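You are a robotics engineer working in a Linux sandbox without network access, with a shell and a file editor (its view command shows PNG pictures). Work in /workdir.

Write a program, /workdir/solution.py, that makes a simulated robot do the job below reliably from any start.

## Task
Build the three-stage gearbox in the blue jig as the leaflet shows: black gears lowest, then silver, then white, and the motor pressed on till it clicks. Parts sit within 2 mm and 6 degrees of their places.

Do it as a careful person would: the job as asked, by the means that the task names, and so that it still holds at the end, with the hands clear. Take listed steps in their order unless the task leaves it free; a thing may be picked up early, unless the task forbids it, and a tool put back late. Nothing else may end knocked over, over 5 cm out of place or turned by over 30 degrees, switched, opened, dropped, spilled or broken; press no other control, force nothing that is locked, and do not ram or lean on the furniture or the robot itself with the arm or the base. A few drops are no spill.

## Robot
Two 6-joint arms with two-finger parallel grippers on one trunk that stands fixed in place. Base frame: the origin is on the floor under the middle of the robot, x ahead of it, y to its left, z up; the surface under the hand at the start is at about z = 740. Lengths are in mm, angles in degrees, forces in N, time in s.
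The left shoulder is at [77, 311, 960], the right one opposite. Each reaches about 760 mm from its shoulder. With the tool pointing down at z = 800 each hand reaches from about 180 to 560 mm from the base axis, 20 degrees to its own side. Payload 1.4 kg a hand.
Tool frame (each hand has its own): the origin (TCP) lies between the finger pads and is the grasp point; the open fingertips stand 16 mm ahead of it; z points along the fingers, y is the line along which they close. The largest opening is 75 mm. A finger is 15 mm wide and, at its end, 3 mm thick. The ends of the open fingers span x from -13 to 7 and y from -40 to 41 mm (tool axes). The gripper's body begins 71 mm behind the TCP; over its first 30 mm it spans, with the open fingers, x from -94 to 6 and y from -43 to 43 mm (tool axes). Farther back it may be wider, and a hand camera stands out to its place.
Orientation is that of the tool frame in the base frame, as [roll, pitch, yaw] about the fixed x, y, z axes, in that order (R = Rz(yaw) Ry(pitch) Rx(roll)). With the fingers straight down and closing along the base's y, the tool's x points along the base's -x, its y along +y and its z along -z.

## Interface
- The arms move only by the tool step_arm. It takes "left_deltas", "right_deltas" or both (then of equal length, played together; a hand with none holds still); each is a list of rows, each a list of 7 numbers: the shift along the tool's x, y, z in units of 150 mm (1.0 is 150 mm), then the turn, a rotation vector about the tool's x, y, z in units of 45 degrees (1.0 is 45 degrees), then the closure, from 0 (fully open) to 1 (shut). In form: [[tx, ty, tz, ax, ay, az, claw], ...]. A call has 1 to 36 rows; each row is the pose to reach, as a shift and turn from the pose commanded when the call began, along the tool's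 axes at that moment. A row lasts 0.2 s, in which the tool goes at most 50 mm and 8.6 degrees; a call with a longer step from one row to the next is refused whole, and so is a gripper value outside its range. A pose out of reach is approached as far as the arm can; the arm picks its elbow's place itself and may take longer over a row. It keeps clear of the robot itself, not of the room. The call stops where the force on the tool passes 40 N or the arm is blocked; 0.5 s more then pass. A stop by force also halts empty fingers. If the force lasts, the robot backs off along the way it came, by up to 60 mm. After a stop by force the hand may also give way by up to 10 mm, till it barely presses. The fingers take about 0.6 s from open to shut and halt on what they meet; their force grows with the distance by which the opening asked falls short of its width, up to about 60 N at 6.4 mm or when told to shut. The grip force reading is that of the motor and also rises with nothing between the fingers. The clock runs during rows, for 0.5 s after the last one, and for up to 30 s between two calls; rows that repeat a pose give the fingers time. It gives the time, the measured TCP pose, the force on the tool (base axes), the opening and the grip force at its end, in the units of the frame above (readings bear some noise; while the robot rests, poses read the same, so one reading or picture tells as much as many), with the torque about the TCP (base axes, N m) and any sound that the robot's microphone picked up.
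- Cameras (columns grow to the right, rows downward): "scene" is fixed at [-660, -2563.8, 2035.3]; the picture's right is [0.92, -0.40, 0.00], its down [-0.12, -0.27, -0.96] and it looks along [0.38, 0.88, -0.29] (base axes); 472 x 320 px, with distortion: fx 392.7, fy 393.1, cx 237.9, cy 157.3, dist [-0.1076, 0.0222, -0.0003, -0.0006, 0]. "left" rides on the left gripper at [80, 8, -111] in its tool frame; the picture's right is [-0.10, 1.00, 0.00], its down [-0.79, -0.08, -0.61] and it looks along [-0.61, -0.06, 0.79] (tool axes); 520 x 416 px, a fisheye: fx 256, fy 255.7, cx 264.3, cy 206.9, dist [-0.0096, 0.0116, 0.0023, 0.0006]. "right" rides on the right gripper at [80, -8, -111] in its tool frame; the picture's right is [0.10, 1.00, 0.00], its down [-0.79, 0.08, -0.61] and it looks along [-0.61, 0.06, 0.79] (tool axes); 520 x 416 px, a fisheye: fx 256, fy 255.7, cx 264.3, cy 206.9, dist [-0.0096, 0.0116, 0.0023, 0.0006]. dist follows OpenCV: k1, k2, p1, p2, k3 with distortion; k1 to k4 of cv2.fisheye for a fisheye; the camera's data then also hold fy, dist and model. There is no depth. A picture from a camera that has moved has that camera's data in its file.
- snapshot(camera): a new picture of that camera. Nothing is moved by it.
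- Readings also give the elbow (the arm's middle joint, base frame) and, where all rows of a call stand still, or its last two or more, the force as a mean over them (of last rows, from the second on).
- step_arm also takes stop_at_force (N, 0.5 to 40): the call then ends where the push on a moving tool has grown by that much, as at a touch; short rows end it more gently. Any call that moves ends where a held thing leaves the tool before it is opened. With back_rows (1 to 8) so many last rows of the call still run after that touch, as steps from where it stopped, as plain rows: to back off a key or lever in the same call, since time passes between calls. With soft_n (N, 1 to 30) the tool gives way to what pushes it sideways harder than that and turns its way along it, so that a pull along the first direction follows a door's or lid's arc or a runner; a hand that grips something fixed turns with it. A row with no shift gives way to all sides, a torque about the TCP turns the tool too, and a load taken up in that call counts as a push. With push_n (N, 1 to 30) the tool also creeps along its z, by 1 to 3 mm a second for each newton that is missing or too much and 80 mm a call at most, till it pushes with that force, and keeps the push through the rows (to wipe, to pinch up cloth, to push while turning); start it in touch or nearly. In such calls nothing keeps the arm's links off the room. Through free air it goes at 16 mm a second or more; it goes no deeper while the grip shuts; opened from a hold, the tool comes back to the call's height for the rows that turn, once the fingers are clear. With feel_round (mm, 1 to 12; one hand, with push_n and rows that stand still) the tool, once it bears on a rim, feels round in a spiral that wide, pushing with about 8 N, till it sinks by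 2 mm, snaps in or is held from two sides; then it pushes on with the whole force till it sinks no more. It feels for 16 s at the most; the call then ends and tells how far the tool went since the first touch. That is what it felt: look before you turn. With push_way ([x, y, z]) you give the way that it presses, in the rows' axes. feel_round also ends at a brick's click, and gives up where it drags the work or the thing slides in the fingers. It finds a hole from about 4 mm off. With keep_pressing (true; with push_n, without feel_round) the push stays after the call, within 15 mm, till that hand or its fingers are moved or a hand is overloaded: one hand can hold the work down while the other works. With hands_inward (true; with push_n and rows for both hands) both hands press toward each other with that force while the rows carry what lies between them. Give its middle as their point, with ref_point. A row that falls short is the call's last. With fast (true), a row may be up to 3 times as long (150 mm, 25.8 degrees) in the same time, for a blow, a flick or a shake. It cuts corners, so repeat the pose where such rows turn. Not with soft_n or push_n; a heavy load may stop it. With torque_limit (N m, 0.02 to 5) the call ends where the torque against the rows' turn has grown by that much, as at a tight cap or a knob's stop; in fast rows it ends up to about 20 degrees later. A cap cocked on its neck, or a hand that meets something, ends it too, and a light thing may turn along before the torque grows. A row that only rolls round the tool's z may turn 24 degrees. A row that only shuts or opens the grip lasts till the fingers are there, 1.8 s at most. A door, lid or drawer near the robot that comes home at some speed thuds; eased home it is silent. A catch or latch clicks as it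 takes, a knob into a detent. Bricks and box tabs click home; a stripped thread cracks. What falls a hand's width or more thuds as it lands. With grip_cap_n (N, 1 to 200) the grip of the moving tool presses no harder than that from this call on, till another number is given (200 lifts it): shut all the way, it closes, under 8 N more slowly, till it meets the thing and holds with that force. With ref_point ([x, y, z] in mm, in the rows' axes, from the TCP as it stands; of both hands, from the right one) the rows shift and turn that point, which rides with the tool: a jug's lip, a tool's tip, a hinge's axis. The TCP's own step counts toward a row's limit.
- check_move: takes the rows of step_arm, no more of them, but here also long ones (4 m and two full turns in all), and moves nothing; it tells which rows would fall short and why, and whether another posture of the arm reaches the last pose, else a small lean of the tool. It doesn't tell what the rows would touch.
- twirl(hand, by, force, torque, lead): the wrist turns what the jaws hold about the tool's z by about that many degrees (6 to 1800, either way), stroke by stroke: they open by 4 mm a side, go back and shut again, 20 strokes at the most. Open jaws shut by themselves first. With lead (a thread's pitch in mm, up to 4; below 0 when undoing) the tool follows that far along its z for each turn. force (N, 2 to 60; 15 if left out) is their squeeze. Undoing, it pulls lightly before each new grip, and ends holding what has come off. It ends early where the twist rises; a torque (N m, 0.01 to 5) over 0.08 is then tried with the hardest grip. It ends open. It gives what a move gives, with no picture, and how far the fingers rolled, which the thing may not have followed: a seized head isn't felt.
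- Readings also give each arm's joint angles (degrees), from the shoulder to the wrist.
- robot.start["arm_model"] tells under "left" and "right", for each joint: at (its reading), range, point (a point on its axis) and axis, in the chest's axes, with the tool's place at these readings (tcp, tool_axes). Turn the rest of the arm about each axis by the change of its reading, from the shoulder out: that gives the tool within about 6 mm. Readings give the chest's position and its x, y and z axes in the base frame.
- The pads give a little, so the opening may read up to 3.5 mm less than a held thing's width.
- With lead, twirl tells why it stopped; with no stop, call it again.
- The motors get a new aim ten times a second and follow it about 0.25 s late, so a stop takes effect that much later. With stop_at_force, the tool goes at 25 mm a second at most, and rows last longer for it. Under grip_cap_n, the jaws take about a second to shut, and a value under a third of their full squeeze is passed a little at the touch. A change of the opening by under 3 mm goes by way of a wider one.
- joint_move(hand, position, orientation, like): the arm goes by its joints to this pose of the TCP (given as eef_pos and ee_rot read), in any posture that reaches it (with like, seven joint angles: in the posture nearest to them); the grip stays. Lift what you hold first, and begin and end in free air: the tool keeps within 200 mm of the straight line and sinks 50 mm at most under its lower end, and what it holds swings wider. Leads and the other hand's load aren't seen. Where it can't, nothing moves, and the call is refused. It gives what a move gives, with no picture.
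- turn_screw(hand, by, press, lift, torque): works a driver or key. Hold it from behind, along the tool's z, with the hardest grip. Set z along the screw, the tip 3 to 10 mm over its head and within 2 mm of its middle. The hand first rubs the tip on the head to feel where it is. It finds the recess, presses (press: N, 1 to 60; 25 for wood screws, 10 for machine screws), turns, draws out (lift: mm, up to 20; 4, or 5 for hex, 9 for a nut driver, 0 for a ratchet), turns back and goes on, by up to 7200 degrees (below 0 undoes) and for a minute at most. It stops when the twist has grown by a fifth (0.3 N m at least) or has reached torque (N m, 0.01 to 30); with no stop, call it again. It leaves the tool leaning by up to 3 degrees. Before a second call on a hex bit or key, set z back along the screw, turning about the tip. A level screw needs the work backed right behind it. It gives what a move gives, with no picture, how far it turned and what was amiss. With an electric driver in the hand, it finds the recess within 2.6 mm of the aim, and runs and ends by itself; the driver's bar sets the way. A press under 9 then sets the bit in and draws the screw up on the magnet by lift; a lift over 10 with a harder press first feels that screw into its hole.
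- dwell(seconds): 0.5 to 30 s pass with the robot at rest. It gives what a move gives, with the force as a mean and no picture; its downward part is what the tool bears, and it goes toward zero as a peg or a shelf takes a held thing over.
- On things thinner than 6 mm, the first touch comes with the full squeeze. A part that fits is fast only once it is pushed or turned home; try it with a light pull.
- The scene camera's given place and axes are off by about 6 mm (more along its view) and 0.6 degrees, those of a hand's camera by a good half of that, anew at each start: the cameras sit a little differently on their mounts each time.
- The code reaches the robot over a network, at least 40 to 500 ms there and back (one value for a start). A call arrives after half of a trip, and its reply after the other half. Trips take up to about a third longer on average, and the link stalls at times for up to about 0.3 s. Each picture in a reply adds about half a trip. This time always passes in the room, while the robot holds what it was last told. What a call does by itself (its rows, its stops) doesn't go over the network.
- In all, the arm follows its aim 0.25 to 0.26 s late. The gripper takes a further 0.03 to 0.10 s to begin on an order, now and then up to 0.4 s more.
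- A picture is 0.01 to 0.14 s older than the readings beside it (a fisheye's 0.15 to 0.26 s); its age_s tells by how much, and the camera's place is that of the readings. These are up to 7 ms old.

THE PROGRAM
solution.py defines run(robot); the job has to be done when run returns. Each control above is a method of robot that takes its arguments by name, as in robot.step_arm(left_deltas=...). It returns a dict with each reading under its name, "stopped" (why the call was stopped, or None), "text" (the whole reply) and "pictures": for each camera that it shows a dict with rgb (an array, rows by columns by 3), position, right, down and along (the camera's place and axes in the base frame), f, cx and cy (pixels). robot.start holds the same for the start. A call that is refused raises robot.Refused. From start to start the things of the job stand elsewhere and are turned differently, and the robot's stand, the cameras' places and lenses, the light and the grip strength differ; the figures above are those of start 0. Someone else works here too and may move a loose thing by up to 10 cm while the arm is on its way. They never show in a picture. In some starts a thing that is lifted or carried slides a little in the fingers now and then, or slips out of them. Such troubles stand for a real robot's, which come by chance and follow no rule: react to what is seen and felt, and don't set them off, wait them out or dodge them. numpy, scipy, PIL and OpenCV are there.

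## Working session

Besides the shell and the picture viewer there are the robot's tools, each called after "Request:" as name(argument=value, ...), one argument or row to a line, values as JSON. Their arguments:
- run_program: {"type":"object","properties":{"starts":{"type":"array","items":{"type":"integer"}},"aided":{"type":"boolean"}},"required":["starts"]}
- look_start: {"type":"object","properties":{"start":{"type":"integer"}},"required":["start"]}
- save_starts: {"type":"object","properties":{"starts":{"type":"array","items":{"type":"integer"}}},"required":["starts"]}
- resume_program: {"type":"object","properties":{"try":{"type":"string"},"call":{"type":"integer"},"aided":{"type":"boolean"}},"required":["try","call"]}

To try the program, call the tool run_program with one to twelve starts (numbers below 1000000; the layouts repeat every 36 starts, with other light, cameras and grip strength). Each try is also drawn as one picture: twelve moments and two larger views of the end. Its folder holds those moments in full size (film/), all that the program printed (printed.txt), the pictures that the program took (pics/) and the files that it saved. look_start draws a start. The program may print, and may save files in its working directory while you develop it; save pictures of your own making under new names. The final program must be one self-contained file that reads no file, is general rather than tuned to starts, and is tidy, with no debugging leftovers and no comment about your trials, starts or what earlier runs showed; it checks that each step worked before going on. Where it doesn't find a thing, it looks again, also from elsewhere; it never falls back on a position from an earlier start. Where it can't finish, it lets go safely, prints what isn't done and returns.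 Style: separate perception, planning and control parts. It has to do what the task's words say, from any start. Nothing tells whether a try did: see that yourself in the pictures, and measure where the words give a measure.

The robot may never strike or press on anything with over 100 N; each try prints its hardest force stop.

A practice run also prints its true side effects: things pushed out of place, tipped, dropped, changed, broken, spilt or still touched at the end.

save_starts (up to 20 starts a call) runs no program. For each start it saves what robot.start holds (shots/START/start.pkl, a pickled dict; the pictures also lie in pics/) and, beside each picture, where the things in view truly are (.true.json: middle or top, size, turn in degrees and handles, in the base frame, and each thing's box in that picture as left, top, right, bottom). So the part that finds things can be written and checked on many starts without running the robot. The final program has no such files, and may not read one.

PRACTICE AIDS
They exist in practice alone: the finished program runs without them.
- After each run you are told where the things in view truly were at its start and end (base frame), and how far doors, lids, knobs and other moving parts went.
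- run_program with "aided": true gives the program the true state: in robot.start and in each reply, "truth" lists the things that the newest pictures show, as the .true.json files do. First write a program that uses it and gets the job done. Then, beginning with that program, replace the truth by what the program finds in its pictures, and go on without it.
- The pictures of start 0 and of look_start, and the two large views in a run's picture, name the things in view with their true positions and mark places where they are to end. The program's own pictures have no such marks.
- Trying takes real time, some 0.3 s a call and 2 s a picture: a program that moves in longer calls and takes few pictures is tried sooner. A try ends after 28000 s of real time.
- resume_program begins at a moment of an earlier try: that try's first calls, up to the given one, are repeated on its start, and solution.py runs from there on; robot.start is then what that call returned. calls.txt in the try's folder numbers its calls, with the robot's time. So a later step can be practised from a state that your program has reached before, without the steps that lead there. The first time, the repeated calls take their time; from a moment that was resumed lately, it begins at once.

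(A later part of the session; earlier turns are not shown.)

```bash
cd /workdir; cat src/00_head.py src/10_solids.py src/11_things.py
```

```text
"""Builds the three-stage planetary gearbox in its jig.

The file has five parts:
  models      the shapes of the things and the kinematics of the arms,
  perception  finds things in the hand cameras' pictures and calibrates the arms on them,
  planning    chooses grasps, views and paths that are in reach and clear of everything,
  control     drives the soft arms against their joint friction,
  the job     takes the leaflet's steps in turn and checks each one.

Lengths are in mm and angles in degrees. A pose is a 4x4 matrix; a twist is a shift and a
rotation vector, six numbers. Joint angles are those of class Chain.
"""
import itertools
from dataclasses import dataclass, field

import cv2
import numpy as np

TABLE = 740.0
RAD = np.pi / 180


def shift(x=0.0, y=0.0, z=0.0):
    """Pose(s) that only translate."""
    offset = np.stack(np.broadcast_arrays(x, y, z), -1)
    pose = np.tile(np.eye(4), offset.shape[:-1] + (1, 1))
    pose[..., :3, 3] = offset
    return pose


def turn(axis, degrees):
    """Pose(s) that only rotate, about 'x', 'y' or 'z'."""
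    angle = np.asarray(degrees, float) * RAD
    i, j = {'x': (1, 2), 'y': (2, 0), 'z': (0, 1)}[axis]
    pose = np.tile(np.eye(4), angle.shape + (1, 1))
    pose[..., i, i] = pose[..., j, j] = np.cos(angle)
    pose[..., j, i] = np.sin(angle)
    pose[..., i, j] = -np.sin(angle)
    return pose


def inverse(pose):
    return np.linalg.inv(pose)


def apply(pose, points):
    """Points moved by a pose."""
    return np.asarray(points, float) @ pose[:3, :3].T + pose[:3, 3]


def nudged(pose, twist):
    """The pose shifted by a twist and turned by it about its own origin."""
    out = pose.copy()
    out[:3, :3] = cv2.Rodrigues(np.asarray(twist[3:], float) * RAD)[0] @ pose[:3, :3]
    out[:3, 3] += twist[:3]
    return out


def difference(pose, origin):
    """The twist that nudges origin into pose."""
    rotation = pose[:3, :3] @ origin[:3, :3].T
    skew = (rotation - rotation.T)[[2, 0, 1], [1, 2, 0]] / 2
    cosine = (np.trace(rotation) - 1) / 2
    vector = skew if cosine > 0.9999 else cv2.Rodrigues(rotation)[0].ravel()
    return np.r_[pose[:3, 3] - origin[:3, 3], vector / RAD]


def carried(lever):
    """The matrix that restates a twist about a point that lies at lever from its origin."""
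    matrix = np.eye(6)
    matrix[:3, 3:] = np.cross(np.eye(3), lever).T * RAD
    return matrix


def turned(pose):
    """The matrix that restates a twist given in a pose's axes in the axes around it."""
    return np.kron(np.eye(2), pose[:3, :3])


def wrap(degrees, period=360.0):
    return (degrees + period / 2) % period - period / 2


def length(vectors):
    return np.linalg.norm(vectors, axis=-1)


def heading(vector):
    return np.arctan2(vector[..., 1], vector[..., 0]) / RAD


def tilt_of(pose):
    """How far the z axis leans from the vertical."""
    return np.arccos(np.clip(pose[..., 2, 2], -1, 1)) / RAD


# ================================================================ models

def clip_rays(planes, eye, rays):
    """Where rays from the eye enter and leave the convex body normal . point <= offset."""
    along = rays @ planes[:, :3].T
    along[abs(along) < 1e-9] = 1e-9
    at = (planes[:, 3] - planes[:, :3] @ eye) / along
    return np.where(along < 0, at, 0).max(1), np.where(along > 0, at, np.inf).min(1)


def box_planes(low, high):
    return np.c_[np.vstack([-np.eye(3), np.eye(3)]), np.r_[-np.asarray(low), high]]


@dataclass
class Tube:
    """An upright hollow cylinder. Its faint edges, named as in outline(), are not looked for."""
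    material: str
    inner: float
    outer: float
    bottom: float
    top: float
    x: float = 0.0
    y: float = 0.0
    faint: tuple = ()

    def cast(self, eye, rays, shrink=0.0):
        """How far along each ray it is met; infinite for a miss."""
        origin, flat = eye[:2] - (self.x, self.y), rays[:, :2]
        a, b = (flat * flat).sum(1) + 1e-12, flat @ origin

        def crossings(radius):
            root = np.sqrt(np.maximum(b * b - a * (origin @ origin - radius ** 2), 0))
            return (-b - root) / a, (-b + root) / a

        rise = np.where(abs(rays[:, 2]) < 1e-9, 1e-9, rays[:, 2])
        low, high = (self.bottom + shrink - eye[2]) / rise, (self.top - shrink - eye[2]) / rise
        enter, leave = crossings(self.outer - shrink)
        enter = np.maximum(np.maximum(enter, np.minimum(low, high)), 0)
        leave = np.minimum(leave, np.maximum(low, high))
        if self.inner:
            first, last = crossings(self.inner + shrink)
            enter = np.where((enter > first) & (enter < last), last, enter)
        return np.where(enter < leave, enter, np.inf)

    def distance(self, points):
        radius = np.hypot(points[..., 0] - self.x, points[..., 1] - self.y)
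        side = np.maximum(radius - self.outer, self.inner - radius if self.inner else -np.inf)
        end = np.maximum(points[..., 2] - self.top, self.bottom - points[..., 2])
        return np.hypot(np.maximum(side, 0), np.maximum(end, 0)) + np.minimum(np.maximum(side, end), 0)

    def rims(self):
        """Points round both of its ends."""
        circle = turn('z', np.linspace(0, 360, 4 + int(self.outer), endpoint=False))[:, :3, 0] * self.outer
        return np.vstack([circle + (self.x, self.y, z) for z in (self.bottom, self.top)])

    def outline(self, eye, step):
        """Points on the rims and flanks, their tangents, and the points moved off the end faces."""
        for name, radius, z, beyond in (('top', self.outer, self.top, .3), ('foot', self.outer, self.bottom, -.3),
                                        ('mouth', self.inner, self.top, .3), ('floor', self.inner, self.bottom, -.3)):
            if radius and name not in self.faint:
                angle = np.linspace(0, 2 * np.pi, max(8, int(2 * np.pi * radius / step)), endpoint=False)
                c, s = np.cos(angle), np.sin(angle)
                points = np.c_[self.x + radius * c, self.y + radius * s, np.full(len(c), z)]
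                yield points, np.c_[-s, c, 0 * c], points + (0, 0, -beyond)
        away = np.hypot(eye[0] - self.x, eye[1] - self.y)
        z = np.arange(self.bottom + step / 2, self.top - step / 4, step)
        if away > self.outer and 'flank' not in self.faint:
            for side in (-1, 1):
                angle = np.arctan2(eye[1] - self.y, eye[0] - self.x) + side * np.arccos(self.outer / away)
                points = np.c_[0 * z + self.x + self.outer * np.cos(angle), 0 * z + self.y + self.outer * np.sin(angle), z]
                yield points, np.c_[0 * z, 0 * z, 0 * z + 1], points


@dataclass
class Box:
    """An upright block, with the methods of Tube."""
    material: str
    half_x: float
    half_y: float
    bottom: float
    top: float
    x: float = 0.0
    y: float = 0.0
    faint: tuple = ()

    def corners(self):
        return (np.array([self.x - self.half_x, self.y - self.half_y, self.bottom]),
                np.array([self.x + self.half_x, self.y + self.half_y, self.top]))

    def cast(self, eye, rays, shrink=0.0):
        low, high = self.corners()
        enter, leave = clip_rays(box_planes(low + shrink, high - shrink), eye, rays)
        return np.where(enter < leave, enter, np.inf)

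    def distance(self, points):
        low, high = self.corners()
        out = np.maximum(low - points, points - high)
        return length(np.maximum(out, 0)) + np.minimum(out.max(-1), 0)

    def rims(self):
        return np.array(list(itertools.product(*np.array(self.corners()).T)))

    def outline(self, eye, step):
        low, high = self.corners()
        for name, z, beyond in (('top', self.top, .3), ('foot', self.bottom, -.3)):
            for axis, side in itertools.product((0, 1), (low, high)):
                if name not in self.faint:
                    along = np.arange(low[axis] + 4, high[axis] - 4, 1.5 * step)
                    points = np.tile([*side[:2], z], (len(along), 1))
                    points[:, axis] = along
                    yield points, np.tile(np.eye(3)[axis], (len(along), 1)), points + (0, 0, -beyond)


class Solid:
    """A rigid shape made of tubes and boxes, standing on z = 0."""

    def __init__(self, *pieces):
        self.pieces = pieces
        self.rims = np.vstack([p.rims() for p in pieces])
        self.height, self.radius = self.rims[:, 2].max(), length(self.rims[:, :2]).max()
        self.middle = np.array([0, 0, self.height / 2])
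        self.extent = np.hypot(self.radius, self.height / 2)

    def cast(self, eye, rays, shrink=0.0):
        """How far along each ray the shape is met, and on which piece."""
        hits = np.array([p.cast(eye, rays, shrink) for p in self.pieces])
        return hits.min(0), hits.argmin(0)

    def distance(self, points):
        return np.min([p.distance(points) for p in self.pieces], 0)

    def outline(self, eye, step):
        """Points and tangents of the edges that are seen from the eye."""
        points, tangents, probes = map(np.vstack, zip(*(e for p in self.pieces for e in p.outline(eye, step))))
        seen = (self.distance(probes) > -0.1) & (self.cast(eye, points - eye, 0.12)[0] > 1)
        return points[seen], tangents[seen]


EAR, PIN_CIRCLE, PIN_LENGTH, DOWEL_LENGTH = 34.5, 16.0, 9.5, 5.5
PIN_ANGLES = (0.0, 120.0, 240.0)
ALL_FAINT = ('top', 'foot', 'mouth', 'floor', 'flank')


def ears(material, bottom, top, dowel='steel', faint=()):
    """The two ears of a housing part, along x, with their dowels."""
    pieces = [Tube(material, 0, 6.1, bottom, top, x, faint=faint) for x in (-EAR, EAR)]
    return pieces + [Tube(dowel, 0, 2, top, top + DOWEL_LENGTH, x, faint=ALL_FAINT) for x in (-EAR, EAR) if dowel]


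def pinned_disc(top):
    """The disc of the spindle or a carrier, with its three pins."""
    pins = [Tube('steel', 0, 1.8, top, top + PIN_LENGTH - 1, *turn('z', a)[:2, 0] * PIN_CIRCLE, faint=('foot',))
            for a in PIN_ANGLES]
    return [Tube('steel', 0, 21.5, top - 4.5, top, faint=('foot', 'flank')), *pins]


@dataclass(eq=False)
class Kind:
    """A sort of thing.

    Its shape repeats every period degrees about its axis (0: it is round). It is gripped where
    it is width wide, with the fingertips down to grip_height. Besides upright, it can rest at
    the given tilts.
    """
    name: str
    shape: Solid
    period: float
    count: int = 1
    width: float = 0.0
    grip_height: float = 0.0
    mass: float = 0.0
    tilts: tuple = ()

    def yaws(self, step):
        return np.arange(0, self.period or 1, step)


def planet(colour):
    shape = Solid(Tube(colour, 2.5, 8.2, 0, 9.6, faint=('floor',)))
    return Kind(f'{colour} planet', shape, 0, 3, 15, 2.5, 0.01, (90,))


def ring(colour, height, dowel, mass):
    shape = Solid(Tube(colour, 23.3, 29, 0, height), *ears(colour, 0, height, dowel))
    return Kind(f'{colour} ring', shape, 180, 1, 58, 5, mass)


JIG = Kind('jig', Solid(Tube('blue', 21.6, 29, 8, 47, faint=('floor',)), *ears('blue', 8, 47),
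                        Box('grey', 63, 49, 0, 8, faint=('foot',))), 180)
KIT_PLATE = Kind('kit plate', Solid(
    Box('cream', 137.5, 101.2, 0, 6, faint=('foot',)),
    Tube('white', 5.4, 11, 6, 35.6, -87, 48.6, ('foot', 'floor', 'flank')),
    Tube('white', 8.9, 17.3, 6, 14, 61, -50.8, ('foot', 'floor', 'flank')),
    Tube('white', 16, 20, 6, 11, -61, -51.5, ALL_FAINT),
    *[Tube('white', 8, 12, 6, 9, x, 48, ALL_FAINT) for x in (0, 87)],
    *[Tube('steel', 0, 5, 6, 7.5, x, y, ALL_FAINT) for x in (-131.5, 131.5) for y in (-95.3, 95.3)]), 360)
TRAY = Kind('tray', Solid(Box('blue', 100, 80, 0, 4, faint=ALL_FAINT),
                          *[Box('blue', 1.5, 80, 4, 12, x, 0, ('foot',)) for x in (-98.5, 98.5)],
                          *[Box('blue', 100, 1.5, 4, 12, 0, y, ('foot',)) for y in (-78.5, 78.5)]), 180)
LEAFLET = Kind('leaflet', Solid(*[Box('paper', 96 - 9 * k, 212, 0, 34 * k + 34, 9 * k, 0, ALL_FAINT) for k in range(8)]), 360)

COVER = Kind('cover', Solid(Tube('silver', 13, 29, 25.5, 33.5, faint=('foot', 'floor', 'flank')),
                            Tube('silver', 13, 18, 16, 25.5, faint=ALL_FAINT),
                            Tube('silver', 6, 14.8, 0, 25.5, faint=('top', 'mouth', 'floor')),
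                            *ears('silver', 25.5, 33.5, faint=('foot', 'flank'))), 180, 1, 58, 27, 0.08, (15, 62))
BEARING = Kind('bearing', Solid(Tube('steel', 11, 13, 0, 8, faint=('mouth', 'floor')),
                                Tube('red', 7.3, 11, 0, 8, faint=('foot', 'floor', 'flank')),
                                Tube('steel', 5, 7.3, 0, 8, faint=ALL_FAINT)), 0, 1, 26, 3.5, 0.02)
SPINDLE = Kind('spindle', Solid(*pinned_disc(50.5), Tube('mirror', 0, 5, 0, 46, faint=('top', 'foot'))),
               120, 1, 43, 45, 0.09, (70,))
CARRIER = Kind('carrier', Solid(*pinned_disc(14.2), Tube('mirror', 0, 7.8, 0, 9.7, faint=ALL_FAINT)),
               120, 2, 43, 9.5, 0.075, (31,))
MOTOR = Kind('motor', Solid(Tube('dark', 0, 29, 9.5, 14.5, faint=('foot', 'flank')),
                            Tube('olive', 0, 18.4, 14.5, 52, faint=('top', 'foot')),
                            Tube('steel', 0, 18.2, 52, 62, faint=('top', 'foot')),
                            Tube('dark', 0, 18.3, 62, 72, faint=('foot',)),
                            Tube('steel', 0, 6.1, 72, 75, faint=('foot', 'flank')),
                            Tube('mirror', 0, 7.8, 0, 9.5, faint=ALL_FAINT),
                            *ears('dark', 9.5, 14.5, None, ('foot', 'flank'))), 180, 1, 38, 28, 0.23, (25, 100))
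PLANETS = [planet(colour) for colour in ('black', 'silver', 'white')]
RINGS = [ring('black', 17.3, 'steel', 0.14), ring('silver', 14.4, 'steel', 0.12), ring('white', 15.4, 'white', 0.02)]
LARGE_PARTS, SMALL_PARTS = [COVER, SPINDLE, CARRIER, MOTOR, *RINGS], [BEARING, *PLANETS]
PARTS = LARGE_PARTS + SMALL_PARTS


@dataclass(eq=False)
class Thing:
    """Something on the bench or in a hand. Its place is in the base frame, or in the tool
    frame of the arm whose Sensor is its holder."""
    kind: Kind
    place: np.ndarray
    holder: object = None

    @property
    def pose(self):
        return self.holder.present_tool() @ self.place if self.holder else self.place

    def middle(self):
        return apply(self.pose, self.kind.shape.middle)

    def correct(self, twist):
        self.place = nudged(self.place, twist)

    def terms(self, point):
        """Its twist about a point with the errors that the Belief holds, as (member, Jacobian) pairs."""
        own, holder = carried(point - self.pose[:3, 3]), self.holder
        if not holder:
            return [(self, own)]
        return [(self, own @ turned(holder.present_tool())), (holder, holder.tool_jacobian(holder.q, holder.play, point))]


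class Gripper:
    """The shape of a hand in its tool frame."""
    TIP = 16.0
    WIDEST = 75.0

    @classmethod
    def hides(cls, eye, rays, opening, margin=1.5):
        """How far along each ray from the hand's own camera the hand is met; infinite for a miss."""
        bodies = [box_planes((-97, -85, -200), (7, 85, -68))]
        for side in (-1, 1):
            bodies.append(np.array([[1, 0, 0, 7], [0, 0, 1, cls.TIP], [-.64, 0, .77, 14.2], [0, 0, -1, 70],
                                    [0, -side, 0, -opening / 2], [0, .93 * side, .37, .93 * (opening / 2 + 2) + 5.9]]))
        hits = [clip_rays(planes + (0, 0, 0, margin), eye, rays) for planes in bodies]
        return np.min([np.where(enter < leave, enter, np.inf) for enter, leave in hits], 0)
```

```bash
cd /workdir; cat src/12_chain.py src/20_picture.py src/21_belief.py src/22_edges.py
```

```text
class Chain:
    """One arm's kinematics, from the robot's own description of it.

    The six angles are the swing, the upper arm's lean from the vertical, the bend of the elbow,
    the wrist's pitch and yaw, and the tool's roll; they mean the same for both arms.
    """
    JOINTS = [0, 1, 3, 4, 5, 6]
    AXES = 'zyyyxz'

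    def __init__(self, model, chest):
        points = np.array(model['point'])[self.JOINTS] + chest
        axes = np.array(model['axis'])[self.JOINTS]
        tool = shift(*(model['tcp'] + chest))
        tool[:3, :3] = np.array(model['tool_axes']).T
        wrist = points[5] + tool[:3, 2] * ((points[4] - points[5]) @ tool[:3, 2])
        self.base = np.r_[points[0, :2], points[1, 2]]
        self.shoulder = length(points[1] - self.base)
        self.upper, self.fore = length(points[2:4] - points[1:3])
        self.link = length(np.cross(wrist - points[3], axes[3]))
        self.offset = tool[:3, :3].T @ (tool[:3, 3] - wrist)
        self.links = [shift(*self.base), shift(x=self.shoulder), shift(z=self.upper),
                      shift(z=self.fore), shift(z=self.link), np.eye(4)]
        angles = self.solve(tool)
        self.sign = np.sign((self.axes(angles)[0] * axes).sum(1))
        self.zero = np.array(model['at'])[self.JOINTS] - self.sign * angles
        ends = self.sign * (np.array(model['range'])[self.JOINTS].T - self.zero)
        self.low, self.high = ends.min(0), ends.max(0)

    def angles(self, reading):
        return self.sign * (np.array(reading)[self.JOINTS] - self.zero)

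    def frames(self, q):
        """The poses of the six links and of the tool, for one or many sets of angles."""
        out = [np.eye(4)]
        for j, (link, axis) in enumerate(zip(self.links, self.AXES)):
            out.append(out[-1] @ link @ turn(axis, np.asarray(q)[..., j]))
        return out[1:] + [out[-1] @ shift(*self.offset)]

    def tool(self, q):
        return self.frames(q)[-1]

    def axes(self, q):
        """The direction of each joint's axis, and a point on it."""
        frames = self.frames(q)[:6]
        return (np.array([f[:3, 'xyz'.index(a)] for f, a in zip(frames, self.AXES)]),
                np.array([f[:3, 3] for f in frames]))

    def jacobian(self, q, point):
        """The twist about a point for one degree of each joint."""
        axes, origins = self.axes(q)
        return np.vstack([np.cross(axes, point - origins).T * RAD, axes.T])

    def solve(self, tool):
        """The angles for tool pose(s), elbow up. Out of reach the elbow's bend is negative."""
        wrist = tool[..., :3, 3] - tool[..., :3, :3] @ self.offset - self.base
        swing = heading(wrist)
        local = turn('z', -swing)[..., :3, :3] @ tool[..., :3, :3]
        pitch = np.arctan2(local[..., 0, 2], local[..., 2, 2]) % (2 * np.pi)
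        out = length(wrist[..., :2]) - self.shoulder - self.link * np.sin(pitch)
        up = wrist[..., 2] - self.link * np.cos(pitch)
        cosine = (out ** 2 + up ** 2 - self.upper ** 2 - self.fore ** 2) / (2 * self.upper * self.fore)
        bend = np.arccos(np.clip(cosine, -1, 1))
        lean = np.arctan2(out, up) - np.arctan2(self.fore * np.sin(bend), self.upper + self.fore * np.cos(bend))
        yaw = -np.arcsin(np.clip(local[..., 1, 2], -1, 1))
        roll = np.arctan2(local[..., 1, 0], local[..., 1, 1])
        bend_or_lack = bend - np.sqrt(2 * np.maximum(cosine - 1, 0))
        return np.stack([swing * RAD, lean, bend_or_lack, pitch - lean - bend, yaw, roll], -1) / RAD

    def margin(self, q):
        """How far the angles are from the nearest limit, a straight elbow counted as one."""
        return np.minimum(np.minimum(q - self.low, self.high - q).min(-1), q[..., 2] - 4)


# ================================================================ perception

class Picture:
    """A picture of a hand camera, with the state of its arm."""

    def __init__(self, data, sensor, play, opening):
        self.rgb = data['rgb'].astype(np.float32)
        self.focal = np.array([data['f'], data['fy']])
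        self.centre = np.array([data['cx'], data['cy']])
        self.lens = np.r_[np.array(data['dist'])[3::-1], 1]
        self.sensor, self.play, self.opening = sensor, play.copy(), opening
        self.q = sensor.chain.solve(self.stated_pose(data) @ inverse(sensor.mount))
        red, green, blue = cv2.split(self.rgb)
        self.contrast = np.dstack([green - (red + blue) / 2, 0.6 * (blue - red), 0.117 * (red + green + blue)])
        self.place()

    @staticmethod
    def stated_pose(data):
        pose = shift(*data['position'])
        u, _, v = np.linalg.svd(np.array([data['right'], data['down'], data['along']]).T)
        pose[:3, :3] = u @ v
        return pose

    def place(self):
        """Takes the camera's pose from the arm's present calibration."""
        self.tool = self.sensor.tool(self.q, self.play)
        self.pose = self.tool @ self.sensor.true_mount()
        self.eye = self.pose[:3, 3]

    def project(self, points):
        local = (points - self.eye) @ self.pose[:3, :3]
        radius = length(local[..., :2]) + 1e-9
        angle = np.arctan2(radius, local[..., 2])
        return self.centre + self.focal * local[..., :2] * (angle * np.polyval(self.lens, angle ** 2) / radius)[..., None]

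    def rays(self, pixels):
        flat = (pixels - self.centre) / self.focal
        angle = radius = length(flat) + 1e-9
        for _ in range(4):
            angle = radius / np.polyval(self.lens, angle ** 2)
        return np.concatenate([flat * (np.sin(angle) / radius)[..., None], np.cos(angle)[..., None]], -1) @ self.pose[:3, :3].T

    def at_height(self, pixels, z):
        """The points at a height that the pixels show."""
        rays = self.rays(pixels)
        return self.eye + rays * ((z - self.eye[2]) / np.minimum(rays[..., 2], -1e-3))[..., None]

    def shows(self, points, margin=1.5):
        """Whether points lie in the picture and are not hidden by the hand."""
        pixels = self.project(points)
        inside = ((pixels > 3) & (pixels < np.array(self.rgb.shape[1::-1]) - 4)).all(1) & (length(pixels - self.centre) < 270)
        to_tool = inverse(self.tool)
        eye = apply(to_tool, self.eye)
        return inside & (Gripper.hides(eye, apply(to_tool, points) - eye, self.opening, margin) > 1)

    def cast(self, thing, rays, shrink=0.0):
        """How far along each ray a thing is met, and on which of its pieces."""
        return thing.kind.shape.cast(apply(inverse(thing.pose), self.eye), rays @ thing.pose[:3, :3], shrink)

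    def pixel_size(self, point):
        return length(point - self.eye) / self.focal[0]


class Belief:
    """A Kalman filter over the errors of the arms' calibrations and of the things' poses.

    Each member owns a block of the state and takes up its corrections through correct().
    """

    def __init__(self):
        self.blocks = {}
        self.covariance = np.zeros((0, 0))

    def reset(self, member, covariance):
        """Starts a member's block anew, unrelated to all others."""
        if member not in self.blocks:
            self.blocks[member] = len(self.covariance) + np.arange(len(covariance))
            self.covariance = np.pad(self.covariance, (0, len(covariance)))
        block = self.blocks[member]
        self.covariance[block] = self.covariance[:, block] = 0
        self.covariance[np.ix_(block, block)] = covariance

    def derive(self, member, rows, noise):
        """Replaces a member's block by a linear function of the state, plus noise."""
        block, shared = self.blocks[member], rows @ self.covariance
        self.covariance[block], self.covariance[:, block] = shared, shared.T
        self.covariance[np.ix_(block, block)] = shared @ rows.T + noise

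    def fade(self, member, part, keep, variance):
        """Lets a part of a block decay toward its resting variance."""
        block = self.blocks[member][part]
        self.covariance[block] *= keep[:, None]
        self.covariance[:, block] *= keep
        self.covariance[block, block] += (1 - keep ** 2) * variance

    def rows(self, *terms):
        """A measurement's Jacobian, from (member, Jacobian on its block) pairs."""
        rows = np.zeros((len(terms[0][1]), len(self.covariance)))
        for member, jacobian in terms:
            rows[:, self.blocks[member]] += jacobian
        return rows

    def spread(self, rows):
        return rows @ self.covariance @ rows.T

    def update(self, rows, residual, noise):
        shared = self.covariance @ rows.T
        gain = np.linalg.solve(rows @ shared + noise, shared.T).T
        self.covariance -= gain @ shared.T
        self.covariance = (self.covariance + self.covariance.T) / 2
        correction = gain @ residual
        for member, block in self.blocks.items():
            member.correct(correction[block])


class Sensor:
    """Where an arm's tool and camera truly are, given the angles that its motors read.

    A joint's true angle differs by an offset, a gain, its sag under the hand's weight, the play
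    of its gears and a small drift that changes as the arm moves. The arm's foot and the
    camera's mount are a little out of place too. The errors nearly cancel in the position of
    the tool in the middle of the work space, where the arm was calibrated.
    """
    FOOT, MOUNT, JOINTS, PLAY, DRIFT = slice(0, 6), slice(6, 12), slice(12, 42), slice(30, 36), slice(36, 42)
    SPREAD = np.r_[[15] * 3, .3, .45, .01, 3, 2.5, 3.3, [.25] * 3, .35, .7, .5, 2.4, 1.5, 2.2, [.1] * 6,
                   .01, .1, .15, .35, .3, .3, [.04] * 6, .06, .05, .04, .08, .06, .1]
    HALF_PLAY = np.array([.17, .04, .02, .04, .06, .12])
    USUAL = np.r_[0, 0, 0, .15, -.9, np.zeros(8), .75, -.1, 1, np.zeros(9), .08, -.1, .35, .65, 0,
                  -HALF_PLAY, np.zeros(6)]
    MID_POSTURE = np.array([0, 30, 70, 60, 0, 0])
    HAND_WEIGHT_AT = (-44, 0, -130)

    def __init__(self, chain, q, picture, belief):
        self.chain, self.belief = chain, belief
        self.mount = inverse(chain.tool(q)) @ Picture.stated_pose(picture)
        self.values = self.USUAL.copy()
        self.mat_colour = 90 * np.array(MAT_COLOUR)
        self.q, self.play = q, np.zeros(6)
        belief.reset(self, np.diag(self.SPREAD ** 2))
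        middle = shift(chain.base[0] + 320, chain.base[1], TABLE + 60) @ turn('y', 180)
        q = chain.solve(middle)
        belief.update(belief.rows((self, self.tool_jacobian(q, self.play, middle[:3, 3])[:3])),
                      (middle - self.tool(q, self.play))[:3, 3] + (0.3, 0.8, -1.5), np.diag([1.5, 2.5, 2.5]) ** 2)

    def correct(self, change):
        self.values += change

    def moved_to(self, q, play):
        travel = abs(q - self.q) + 3 * abs(play - self.play)
        keep = np.exp(-travel / 12 - length(travel) / 60)
        self.belief.fade(self, self.DRIFT, keep, self.SPREAD[self.DRIFT] ** 2)
        self.values[self.DRIFT] *= keep
        self.q, self.play = q, play

    def terms(self, q, play):
        """The change of each true angle with each of the joints' error values."""
        lever = -self.chain.jacobian(q, apply(self.chain.tool(q), self.HAND_WEIGHT_AT))[2] / RAD / 100
        return np.hstack([np.diag(t) for t in (np.ones(6), (q - self.MID_POSTURE) / 50, lever, play, np.ones(6))])

    def foot(self):
        return nudged(shift(*self.chain.base), self.values[self.FOOT]) @ shift(*-self.chain.base)

    def true_mount(self):
        return nudged(self.mount, self.values[self.MOUNT])

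    def tool(self, q, play):
        return self.foot() @ self.chain.tool(q + self.terms(q, play) @ self.values[self.JOINTS])

    def present_tool(self):
        return self.tool(self.q, self.play)

    def solve(self, tool, play=np.zeros(6)):
        """The motor angles that bring the tool truly to a pose."""
        q = true = self.chain.solve(inverse(self.foot()) @ tool)
        for _ in range(2):
            q = true - self.terms(q, play) @ self.values[self.JOINTS]
        return q

    def tool_jacobian(self, q, play, point):
        """The tool's twist about a point with each error value."""
        terms, foot = self.terms(q, play), self.foot()
        joints = self.chain.jacobian(q + terms @ self.values[self.JOINTS], apply(inverse(foot), point))
        return np.hstack([carried(point - apply(foot, self.chain.base)), np.zeros((6, 6)), turned(foot) @ joints @ terms])

    def camera_jacobian(self, picture, point):
        """The camera's twist about a point with each error value."""
        jacobian = self.tool_jacobian(picture.q, picture.play, point)
        jacobian[:, self.MOUNT] = carried(point - picture.eye) @ turned(picture.tool)
        return jacobian


def visible_edges(picture, thing, others):
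    """Points on a thing's edges that the picture shows: their pixels, their normals there, and
    how far each moves along its normal with a twist of the thing."""
    shape = thing.kind.shape
    step = max(1.8 * picture.pixel_size(thing.pose[:3, 3]), shape.radius / 40)
    points, tangents = shape.outline(apply(inverse(thing.pose), picture.eye), step)
    points, tangents = apply(thing.pose, points), tangents @ thing.pose[:3, :3].T
    seen = picture.shows(points)
    for other in others:
        seen &= picture.cast(other, points - picture.eye, 0.3)[0] > 1
    points, tangents = points[seen], tangents[seen]
    pixels = picture.project(points)
    slopes = picture.project(points[:, None] + 0.1 * np.eye(3)) - pixels[:, None]
    along = np.einsum('ni,nij->nj', tangents, slopes)
    normals = along[:, ::-1] * (1, -1) / (length(along)[:, None] + 1e-9)
    motion = np.einsum('nij,nj->ni', slopes, normals) * 10
    return pixels, normals, np.c_[motion, np.cross(points - thing.pose[:3, 3], motion) * RAD]


def nearest_edges(picture, pixels, normals, spread):
    """The offset along each normal of the best edge within about spread pixels, and its strength."""
    offsets = np.arange(-2.5 * spread - 2, 2.5 * spread + 2.01, 0.5)
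    line = pixels[:, None] + offsets[:, None] * normals[:, None]
    beside = normals[:, None, ::-1] * (1, -1)
    profile = sum(cv2.remap(picture.contrast, (line + k * beside).astype(np.float32), None, cv2.INTER_CUBIC,
                            borderMode=cv2.BORDER_REPLICATE) for k in (-1, 0, 1))
    slope = length(profile[:, 4:] - profile[:, :-4]) / 6
    before, middle, after = slope[:, :-2], slope[:, 1:-1], slope[:, 2:]
    score = middle * ((middle >= before) & (middle > after)) * np.exp(-0.5 * (offsets[3:-3] / spread) ** 2)
    best = np.arange(len(pixels)), score.argmax(1)
    fraction = (before[best] - after[best]) / (2 * (before[best] - 2 * middle[best] + after[best]) - 1e-9)
    return offsets[3:-3][best[1]] + 0.5 * np.clip(fraction, -1, 1), middle[best] * (score[best] > 0)


def coarse_twist(picture, thing, others, prior):
    """The likely twist that shifts the thing's outline onto the picture's strongest edges."""
    middle = apply(thing.pose, thing.kind.shape.middle)
    slopes = (picture.project(middle + np.eye(3)) - picture.project(middle)).T @ carried(middle - thing.pose[:3, 3])[:3]
    spread = slopes @ prior @ slopes.T + np.eye(2)
    reach = int(min(3 * np.sqrt(spread.diagonal().max()), 40))
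    pixels, normals, _ = visible_edges(picture, thing, others)
    if reach < 5 or len(pixels) < 8:
        return np.zeros(6)
    every = len(pixels) // 150 + 1
    pixels, normals = pixels[::every], normals[::every].astype(np.float32)
    shifts = np.mgrid[-reach:reach + 1, -reach:reach + 1].reshape(2, -1).T
    where = (pixels + shifts[:, None]).astype(np.float32)
    smooth = cv2.GaussianBlur(picture.contrast, (0, 0), 0.8)
    slope = sum(cv2.remap(cv2.Sobel(smooth, -1, 1 - k, k), where, None, cv2.INTER_NEAREST) * normals[:, k, None] for k in (0, 1))
    score = np.sqrt(np.minimum(length(slope), 100)).mean(1) * (1 - 0.012 * (shifts @ inverse(spread) * shifts).sum(1))
    return prior @ slopes.T @ inverse(spread) @ shifts[score.argmax()]


@dataclass
class Fit:
    """What a picture tells of a thing's twist, relative to the camera, from its expected pose."""
    pose: np.ndarray
    measured: np.ndarray = None
    noise: np.ndarray = None
    support: float = 0.0
    count: int = 0
    surprise: float = np.inf
    accepted: bool = False


def fit_edges(picture, thing, prior, others=()):
    """Fits a thing's outline to a picture; prior is the covariance of its twist."""
    twist = coarse_twist(picture, thing, others, prior)
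    prior_weight = inverse(prior)
    for spread in (3, 2, 1.5, 1.2, 1, 1):
        pixels, normals, jacobian = visible_edges(picture, Thing(thing.kind, nudged(thing.pose, twist)), others)
        if len(pixels) < 12:
            return Fit(thing.pose)
        spread = min(spread, 1 + 2 * np.sqrt((jacobian @ prior * jacobian).sum(1).mean()))
        offsets, strength = nearest_edges(picture, pixels, normals, spread)
        wanted = offsets + jacobian @ twist
        for _ in range(3):
            miss = wanted - jacobian @ twist
            weight = np.minimum(strength / 6, 1) / (1 + (miss / (0.45 * spread)) ** 2) / 0.6 ** 2
            information, pull = jacobian.T * weight @ jacobian, jacobian.T * weight @ wanted
            twist = np.linalg.solve(information + prior_weight, pull)
    pose = nudged(thing.pose, twist)
    ray = apply(pose, thing.kind.shape.middle) - picture.eye
    bias = np.diag([.12 ** 2] * 3 + [(8 / thing.kind.shape.radius) ** 2] * 3)
    bias[:3, :3] += np.outer(ray, ray) * (0.15 / thing.kind.shape.radius) ** 2
    noise = inverse(information + 1e-5 * np.eye(6))
    measured = noise @ (pull + 1e-5 * twist)
    return Fit(pose, measured, noise + bias, np.mean((abs(miss) < 0.8) * np.minimum(strength / 3, 1)), len(pixels),
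               measured @ np.linalg.solve(prior + noise + bias, measured))
```

```bash
cd /workdir; cat src/23_colours.py src/24_bench.py src/25_search.py src/30_space.py
```

```text
# Each material's log brightness, greenness and blueness, and their spreads, balanced on the mat.
COLOURS = {
    'mat': ((-.25, .58, -.23), (.3, .1, .05)),
    'blue': ((.15, .36, .57), (.4, .07, .1)),
    'grey': ((.3, .04, .07), (.25, .06, .05)),
    'cream': ((.87, -.03, -.08), (.13, .04, .03)),
    'paper': ((.75, 0, -.04), (.3, .05, .04)),
    'white': ((.72, 0, -.06), (.3, .06, .04)),
    'silver': ((.22, .04, .01), (.3, .07, .04)),
    'steel': ((-.03, .03, .01), (.36, .07, .04)),
    'mirror': ((-.3, .25, -.1), (.5, .22, .1)),
    'dark': ((-.7, .04, .01), (.3, .07, .05)),
    'black': ((-1.25, .13, .01), (.4, .13, .08)),
    'olive': ((-.52, .06, -.1), (.38, .08, .08)),
    'red': ((-.1, -.45, -.02), (.3, .3, .05)),
}
MAT_COLOUR = (.47, 1, .79)


class Sight:
    """A picture as colours: how well each material fits each pixel, and how well the things
    that are already known explain it."""
    FARTHEST, MOST_GAIN = 520, 3.0

    def __init__(self, picture):
        self.picture = picture
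        height, width = picture.rgb.shape[:2]
        pixels = np.mgrid[:width, :height].T.astype(np.float32)
        self.rays = picture.rays(pixels).astype(np.float32)
        self.ground = picture.at_height(pixels, TABLE)
        coarse = self.ground[::2, ::2]
        seen = picture.shows(coarse.reshape(-1, 3), 3).reshape(coarse.shape[:2]) & (length(coarse - picture.eye) < 1000)
        self.seen = seen.repeat(2, 0).repeat(2, 1)[:height, :width]
        red, green, blue = cv2.split(picture.rgb)
        self.mat = self.seen & (green > 1.4 * red) & (green > 1.1 * blue)
        if self.mat.sum() > 3000:
            picture.sensor.mat_colour = np.median(picture.rgb[self.mat], 0)
        red, green, blue = cv2.split(picture.rgb * np.float32(MAT_COLOUR / picture.sensor.mat_colour))
        level = (red + green + blue) / 3
        self.colours = np.dstack([np.log(level + .08), (green - red) / (level + .12), (blue - green) / (level + .12)])
        self.fits = {}
        self.explained = self.fit('mat').copy()
        self.open = self.seen & (length(self.ground - picture.eye) < self.FARTHEST)

    def fit(self, material):
        """The log likelihood of each pixel's colour, with heavy tails."""
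        if material not in self.fits:
            usual, spread = np.float32(COLOURS[material])
            self.fits[material] = -3.5 * np.log1p((((self.colours - usual) / spread) ** 2).sum(2) / 4) - np.log(spread).sum()
        return self.fits[material]

    def mat_points(self):
        """Points on the table where the largest stretch of mat is seen."""
        solid = cv2.erode(np.uint8(self.mat), np.ones((3, 3)))
        _, labels, stats, _ = cv2.connectedComponentsWithStats(solid)
        return self.ground[(solid > 0) & (stats[labels, cv2.CC_STAT_AREA] > 3000)][:, :2]

    def keep_within(self, outline):
        """Leaves out what lies beyond the table's outline."""
        for start, end in zip(outline, np.roll(outline, -1, 0)):
            inward = (end - start)[::-1] * (-1, 1) / length(end - start)
            self.open &= (self.ground[..., :2] - start) @ inward > 3

    def render(self, thing, margin=0):
        """The window of the picture round a thing, and a mask in it for each of its materials."""
        shape, size = thing.kind.shape, self.open.shape[::-1]
        if shape.radius > 100:
            low, high = (0, 0), size
        else:
            pixels = self.picture.project(apply(thing.pose, shape.rims))
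            low, high = (np.clip(end, 0, size).astype(int) for end in (pixels.min(0) - margin, pixels.max(0) + margin + 2))
        window = slice(low[1], high[1]), slice(low[0], high[0])
        rays = self.rays[window]
        distance, piece = self.picture.cast(thing, rays.reshape(-1, 3))
        materials = np.array([p.material for p in shape.pieces])
        met = np.isfinite(distance)
        return window, {m: np.float32(met & (materials == m)[piece]).reshape(rays.shape[:2]) for m in set(materials) if met.any()}

    def explain(self, thing):
        """Takes a thing as known."""
        window, masks = self.render(thing, 4)
        for material, mask in masks.items():
            near = cv2.dilate(mask, np.ones((5, 5))) > 0
            fit = np.maximum(self.fit(material), self.fit('white') - 1) if material == 'white' else self.fit(material)
            if thing.kind in PARTS or thing.kind is LEAFLET:
                self.open[window] &= ~near
            self.explained[window] = np.where(near, np.maximum(self.explained[window], fit[window]), self.explained[window])

    def gain(self, material, window=np.s_[:, :]):
        """How much better a material fits each pixel than what is known."""
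        return np.clip(self.fit(material)[window] - self.explained[window], -self.MOST_GAIN, self.MOST_GAIN) * self.open[window]

    def match(self, thing, slack):
        """The best gain of a thing's shape within slack pixels of where it is, the number of
        pixels that it covers, and the pixel of its middle there."""
        middle = self.picture.project(thing.middle())
        window, masks = self.render(thing)
        if not masks or not self.open[window].any():
            return 0.0, 0.0, middle
        size = self.open.shape
        wider = tuple(slice(max(w.start - slack, 0), min(w.stop + slack, n)) for w, n in zip(window, size))
        scores = sum(cv2.matchTemplate(self.gain(m, wider), mask, cv2.TM_CCORR) for m, mask in masks.items())
        row, column = np.unravel_index(scores.argmax(), scores.shape)
        moved = (wider[1].start + column - window[1].start, wider[0].start + row - window[0].start)
        return scores.max(), (sum(masks.values()) * self.open[window]).sum(), middle + moved

    def blobs(self, materials):
        """The unexplained patches of some materials: their middles and their sizes, in pixels."""
        better = np.max([self.gain(material) for material in materials], 0) > 1
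        solid = cv2.morphologyEx(np.uint8(better), cv2.MORPH_OPEN, np.ones((3, 3)))
        _, _, stats, middles = cv2.connectedComponentsWithStats(cv2.dilate(solid, np.ones((3, 3))))
        return zip(middles[1:], stats[1:, cv2.CC_STAT_AREA], stats[1:, 2:4].max(1))


class Bench:
    """The things that are known, kept up to date together with the arms' calibrations."""
    UPRIGHT, TILTED = np.array([5, 5, .3, .3, .3, 12]), np.array([6, 6, 4, 10, 10, 15])
    SLACK = np.diag([.2 ** 2] * 3 + [.05 ** 2] * 3)

    def __init__(self):
        self.belief = Belief()
        self.things = []
        self.table = np.zeros((0, 2))

    def widen_table(self, points):
        """Takes more points of the mat into the table's outline."""
        points = np.float32(np.vstack([self.table, points]))
        if len(points):
            self.table = cv2.approxPolyDP(cv2.convexHull(points), 2, True)[:, 0]

    def floor(self, point):
        """The height of the flat surface under a point."""
        heights = [TABLE]
        for thing in self.things:
            for piece in thing.kind.shape.pieces:
                flat = isinstance(piece, Box) and piece.bottom == 0 and thing.kind is not LEAFLET
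                if flat and piece.distance(apply(inverse(thing.pose), point) * (1, 1, 0)) <= 0:
                    heights.append(TABLE + piece.top)
        return max(heights)

    def lacks(self, kind):
        return sum(thing.kind is kind for thing in self.things) < kind.count

    def add(self, kind, pose, spread=UPRIGHT):
        thing = Thing(kind, pose)
        self.things.append(thing)
        self.belief.reset(thing, np.diag(np.square(spread)))
        return thing

    def loosen(self, thing, spread):
        """Allows for a thing's having moved by about that twist."""
        self.belief.derive(thing, self.belief.rows((thing, np.eye(6))), np.diag(np.square(spread)))

    def around(self, thing, reach=70):
        return [other for other in self.things if other is not thing and
                length(other.middle() - thing.middle()) < other.kind.shape.extent + thing.kind.shape.extent + reach]

    def observe(self, picture, thing, least_support=0.45):
        """Fits a thing to a picture and, if it is there, learns from that. Returns the fit."""
        picture.place()
        origin = thing.pose[:3, 3]
        rows = self.belief.rows(*thing.terms(origin), (picture.sensor, -picture.sensor.camera_jacobian(picture, origin)))
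        fit = fit_edges(picture, thing, self.belief.spread(rows) + self.SLACK, self.around(thing))
        fit.accepted = fit.support > least_support and fit.surprise < 40
        if fit.accepted:
            self.belief.update(rows, fit.measured, fit.noise)
            picture.place()
        return fit

    def take(self, thing, sensor):
        """The fingers have closed on a thing: they centre it and square its axis to their pads."""
        tool, origin = sensor.present_tool(), thing.pose[:3, 3]
        rows = self.belief.rows(*thing.terms(origin), (sensor, -sensor.tool_jacobian(sensor.q, sensor.play, origin)))
        rows = turned(tool).T @ rows
        rows[[1, 3, 5]] = 0
        place = inverse(tool) @ thing.pose
        axis = place[:3, 2]
        place = nudged(place, np.r_[0, -place[1, 3], 0, np.cross(axis, axis * (1, 0, 1)) / RAD])
        thing.place, thing.holder = place, sensor
        level = np.cross((0, 1, 0), tool[2, :3])
        noise = np.diag([.15, .15, .15, .5, 1, .5]) ** 2
        noise[:3, :3] += 2 ** 2 * np.outer(level, level)
        noise[3:, 3:] += 4 ** 2 * np.outer(axis, axis)
        self.belief.derive(thing, rows, noise)

    def put(self, thing, base, offset, spread):
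        """A thing lies at an offset from another one, give or take the spread."""
        thing.place, thing.holder = base.pose @ offset, None
        self.belief.derive(thing, self.belief.rows(*base.terms(thing.place[:3, 3])), np.diag(np.square(spread)))


def resting_attitudes(kind, tilted):
    """The ways in which a kind of thing can rest, as rotations."""
    if not tilted:
        return list(turn('z', kind.yaws(15 if kind is JIG else 20 if kind.period == 180 else 360)))
    return [turn('z', way) @ turn('y', tilt) @ turn('z', yaw) for tilt in kind.tilts
            for way in range(0, 180 if tilt == 90 else 360, 30) for yaw in kind.yaws(45 if kind.period == 180 else 360)]


class Finder:
    """Finds things in pictures by trying their shapes on the colours that nothing else explains."""
    LEAST_GAIN = 0.9

    def __init__(self, bench, pictures):
        self.bench = bench
        for picture in pictures:
            picture.place()
        self.sights = [Sight(picture) for picture in pictures]
        bench.widen_table(np.vstack([sight.mat_points() for sight in self.sights]))
        for sight in self.sights:
            sight.keep_within(bench.table)
        for thing in bench.things:
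            self.explain(thing)

    def explain(self, thing):
        for sight in self.sights:
            sight.explain(thing)

    def rested(self, kind, attitude, picture, pixel):
        """A thing that rests in an attitude with its middle at a pixel."""
        middle = apply(attitude, kind.shape.middle)
        above = middle[2] - apply(attitude, kind.shape.rims)[:, 2].min()
        point = picture.at_height(pixel, TABLE + 3 + above)
        point = picture.at_height(pixel, self.bench.floor(point) + above)
        return Thing(kind, shift(*(point - middle)) @ attitude)

    def guesses(self, sight, kinds, tilted):
        """For each patch in a picture and each kind, the best way to lay that kind on it."""
        picture = sight.picture
        materials = {piece.material for kind in kinds for piece in kind.shape.pieces} - {'mirror'}
        for pixel, area, span in sight.blobs(materials):
            scale = picture.pixel_size(picture.at_height(pixel, TABLE + 15))
            for kind in kinds:
                attitudes = resting_attitudes(kind, tilted)
                if area * scale ** 2 < 0.7 * kind.shape.radius ** 2 or not attitudes:
                    continue
                first = self.rested(kind, attitudes[0], picture, pixel)
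                gain, covered, middle = sight.match(first, span // 2 + 2)
                if gain < 0.1 * covered:
                    continue
                things = [self.rested(kind, attitude, picture, middle) for attitude in attitudes]
                matches = [sight.match(thing, int(0.3 * kind.shape.radius / scale) + 1) for thing in things]
                best = np.argmax([match[0] for match in matches])
                gain, covered, middle = matches[best]
                if gain > 0.6 * self.LEAST_GAIN * covered > 0:
                    yield self.rested(kind, attitudes[best], picture, middle)

    def evidence(self, thing, slack=2):
        """A thing's gain in all pictures, and its gain for each pixel."""
        gain, covered = np.sum([sight.match(thing, slack)[:2] for sight in self.sights], 0)
        return gain, gain / (covered + 10)

    def overlaps(self, thing):
        points = apply(thing.pose, np.vstack([thing.kind.shape.rims, thing.kind.shape.middle]))
        return any(other.kind in PARTS + [JIG] and other.kind.shape.distance(apply(inverse(other.pose), points)).min() < -4
                   for other in self.bench.around(thing, 0))

    def find(self, kinds):
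        """Adds the things of those kinds that are seen and not yet known, the surest first."""
        kinds = [kind for kind in kinds if self.bench.lacks(kind)]
        guesses = [thing for sight in self.sights for tilted in (False, True) for thing in self.guesses(sight, kinds, tilted)] if kinds else []
        scores = {thing: self.evidence(thing) for thing in guesses}
        found = []
        while scores:
            guess = max(scores, key=lambda thing: scores[thing][0] * (1 if tilt_of(thing.pose) < 5 else 0.92))
            if scores.pop(guess)[1] > self.LEAST_GAIN and self.bench.lacks(guess.kind) and not self.overlaps(guess):
                found.append(self.adopt(guess))
                scores.update({other: self.evidence(other) for other in scores if length(other.middle() - guess.middle()) < 130})
        return found

    def adopt(self, guess):
        thing = self.bench.add(guess.kind, guess.pose, Bench.UPRIGHT if tilt_of(guess.pose) < 5 else Bench.TILTED)
        self.explain(thing)
        return thing

    def find_flat(self, kind, material, half_sizes, yaws, offset=0.0):
        """Finds a large thing by the rectangle of its colour on the table, offset along its x."""
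        cell, low = 4, np.array([100, -900])
        grid = np.dstack([*np.mgrid[low[0]:1100:cell, low[1]:900:cell], np.full((250, 450), TABLE + 3)])
        total, weight = np.zeros(grid.shape[:2]), np.full(grid.shape[:2], 0.3)
        for sight in self.sights:
            pixels = np.float32(sight.picture.project(grid))
            total += cv2.remap(sight.gain(material) / Sight.MOST_GAIN, pixels, None, cv2.INTER_NEAREST)
            weight += cv2.remap(np.float32(sight.open), pixels, None, cv2.INTER_NEAREST)
        reach = int(length(half_sizes) / cell) + 8
        around = np.dstack(np.mgrid[-reach:reach + 1, -reach:reach + 1]) * cell
        options = []
        for yaw in yaws:
            beyond = (abs(around @ turn('z', yaw)[:2, :2]) - half_sizes).max(2)
            pattern = np.float32(np.where(beyond < 0, 1, -1) * (abs(beyond) < 24))
            scores = cv2.filter2D(np.float32(total / weight), -1, pattern, borderType=cv2.BORDER_CONSTANT) / abs(pattern).sum()
            options.append((scores.max(), yaw, low + cell * np.array(np.unravel_index(scores.argmax(), scores.shape))))
        score, yaw, point = max(options, key=lambda option: option[0])
        if score > 0.2:
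            self.explain(self.bench.add(kind, shift(*point, TABLE) @ turn('z', yaw) @ shift(-offset)))
        return score


# ================================================================ planning

def hand_balls(opening):
    """The hand as balls in the tool frame: rows of x, y, z and radius."""
    balls = []
    for z in (15.5, 12.5, 9, 5, 0, -6, -13, -21, -30, -40):
        far, thick = max(-3 - 1.2 * (Gripper.TIP - z), -66), 3 + 0.42 * (Gripper.TIP - z)
        radius = min(0.5 + 0.15 * (Gripper.TIP - z), thick / 2)
        for x in np.linspace(far + radius, 7 - radius, int((7 - far) / (2.5 + 1.3 * radius)) + 2):
            for y in {radius, thick - radius}:
                balls += [(x, side * (opening / 2 + y), z, radius) for side in (-1, 1)]
    half = max(45, opening / 2 + 42)
    balls += [(x, y, z, 14) for x in (-85, -60, -35, -8) for y in np.linspace(14 - half, half - 14, 6) for z in (-54, -80)]
    balls += [(-44, 0, z, 42) for z in (-110, -140, -170)]
    return np.array(balls + [(82, y, -115, 16) for y in (-8, 8)] + [(x, 0, -125, 14) for x in (15, 40, 60)])


def arm_balls(chain, q):
    """The links from the shoulder to the wrist as balls in the base frame, for many postures."""
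    frames = chain.frames(q)
    joints = [f[..., :3, 3] for f in frames[1:5]]
    centres = [a + (b - a) * t for a, b in zip(joints, joints[1:]) for t in (0, .25, .5, .75)] + [joints[-1]]
    centres = np.stack(centres, -2)
    return np.concatenate([centres, np.full(centres.shape[:-1] + (1,), 48.0)], -1)


def placed(balls, poses):
    """Balls moved by each of many poses."""
    centres = np.einsum('nij,mj->nmi', poses[:, :3, :3], balls[:, :3]) + poses[:, None, :3, 3]
    return np.concatenate([centres, np.broadcast_to(balls[:, 3:], centres.shape[:2] + (1,))], -1)


def clearance(balls, things, limit=30.0):
    """The least distance of each set of balls from the things, looked for up to a limit."""
    gap = np.full(balls.shape[:-1], limit)
    for thing in things:
        shape, pose = thing.kind.shape, thing.pose
        near = length(balls[..., :3] - apply(pose, shape.middle)) - balls[..., 3] < shape.extent + limit
        if near.any():
            close = balls[near]
            gap[near] = np.minimum(gap[near], shape.distance(apply(inverse(pose), close[:, :3])) - close[:, 3])
    return gap.min(-1)


def hand_pose(chain, azimuth, radius, z, pitch, roll=0.0):
    """A tool pose in the arm's own polar terms; pitch leans the fingers outward."""
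    return shift(*chain.base[:2]) @ turn('z', azimuth) @ shift(radius, 0, z) @ turn('y', 180 - pitch) @ turn('z', -roll)


def grasp_pose(angle, pitch, lowest):
    """The tool's pose in a part's frame: closing level across its axis, the fingertips reaching
    down to lowest."""
    pitch = np.asarray(pitch, float)
    beside = 4.5 * np.clip(1 - pitch / 50, 0, 1)
    return turn('z', angle) @ shift(-beside, 0, lowest) @ turn('y', 180 - pitch) @ shift(-7, 0, -Gripper.TIP)
```

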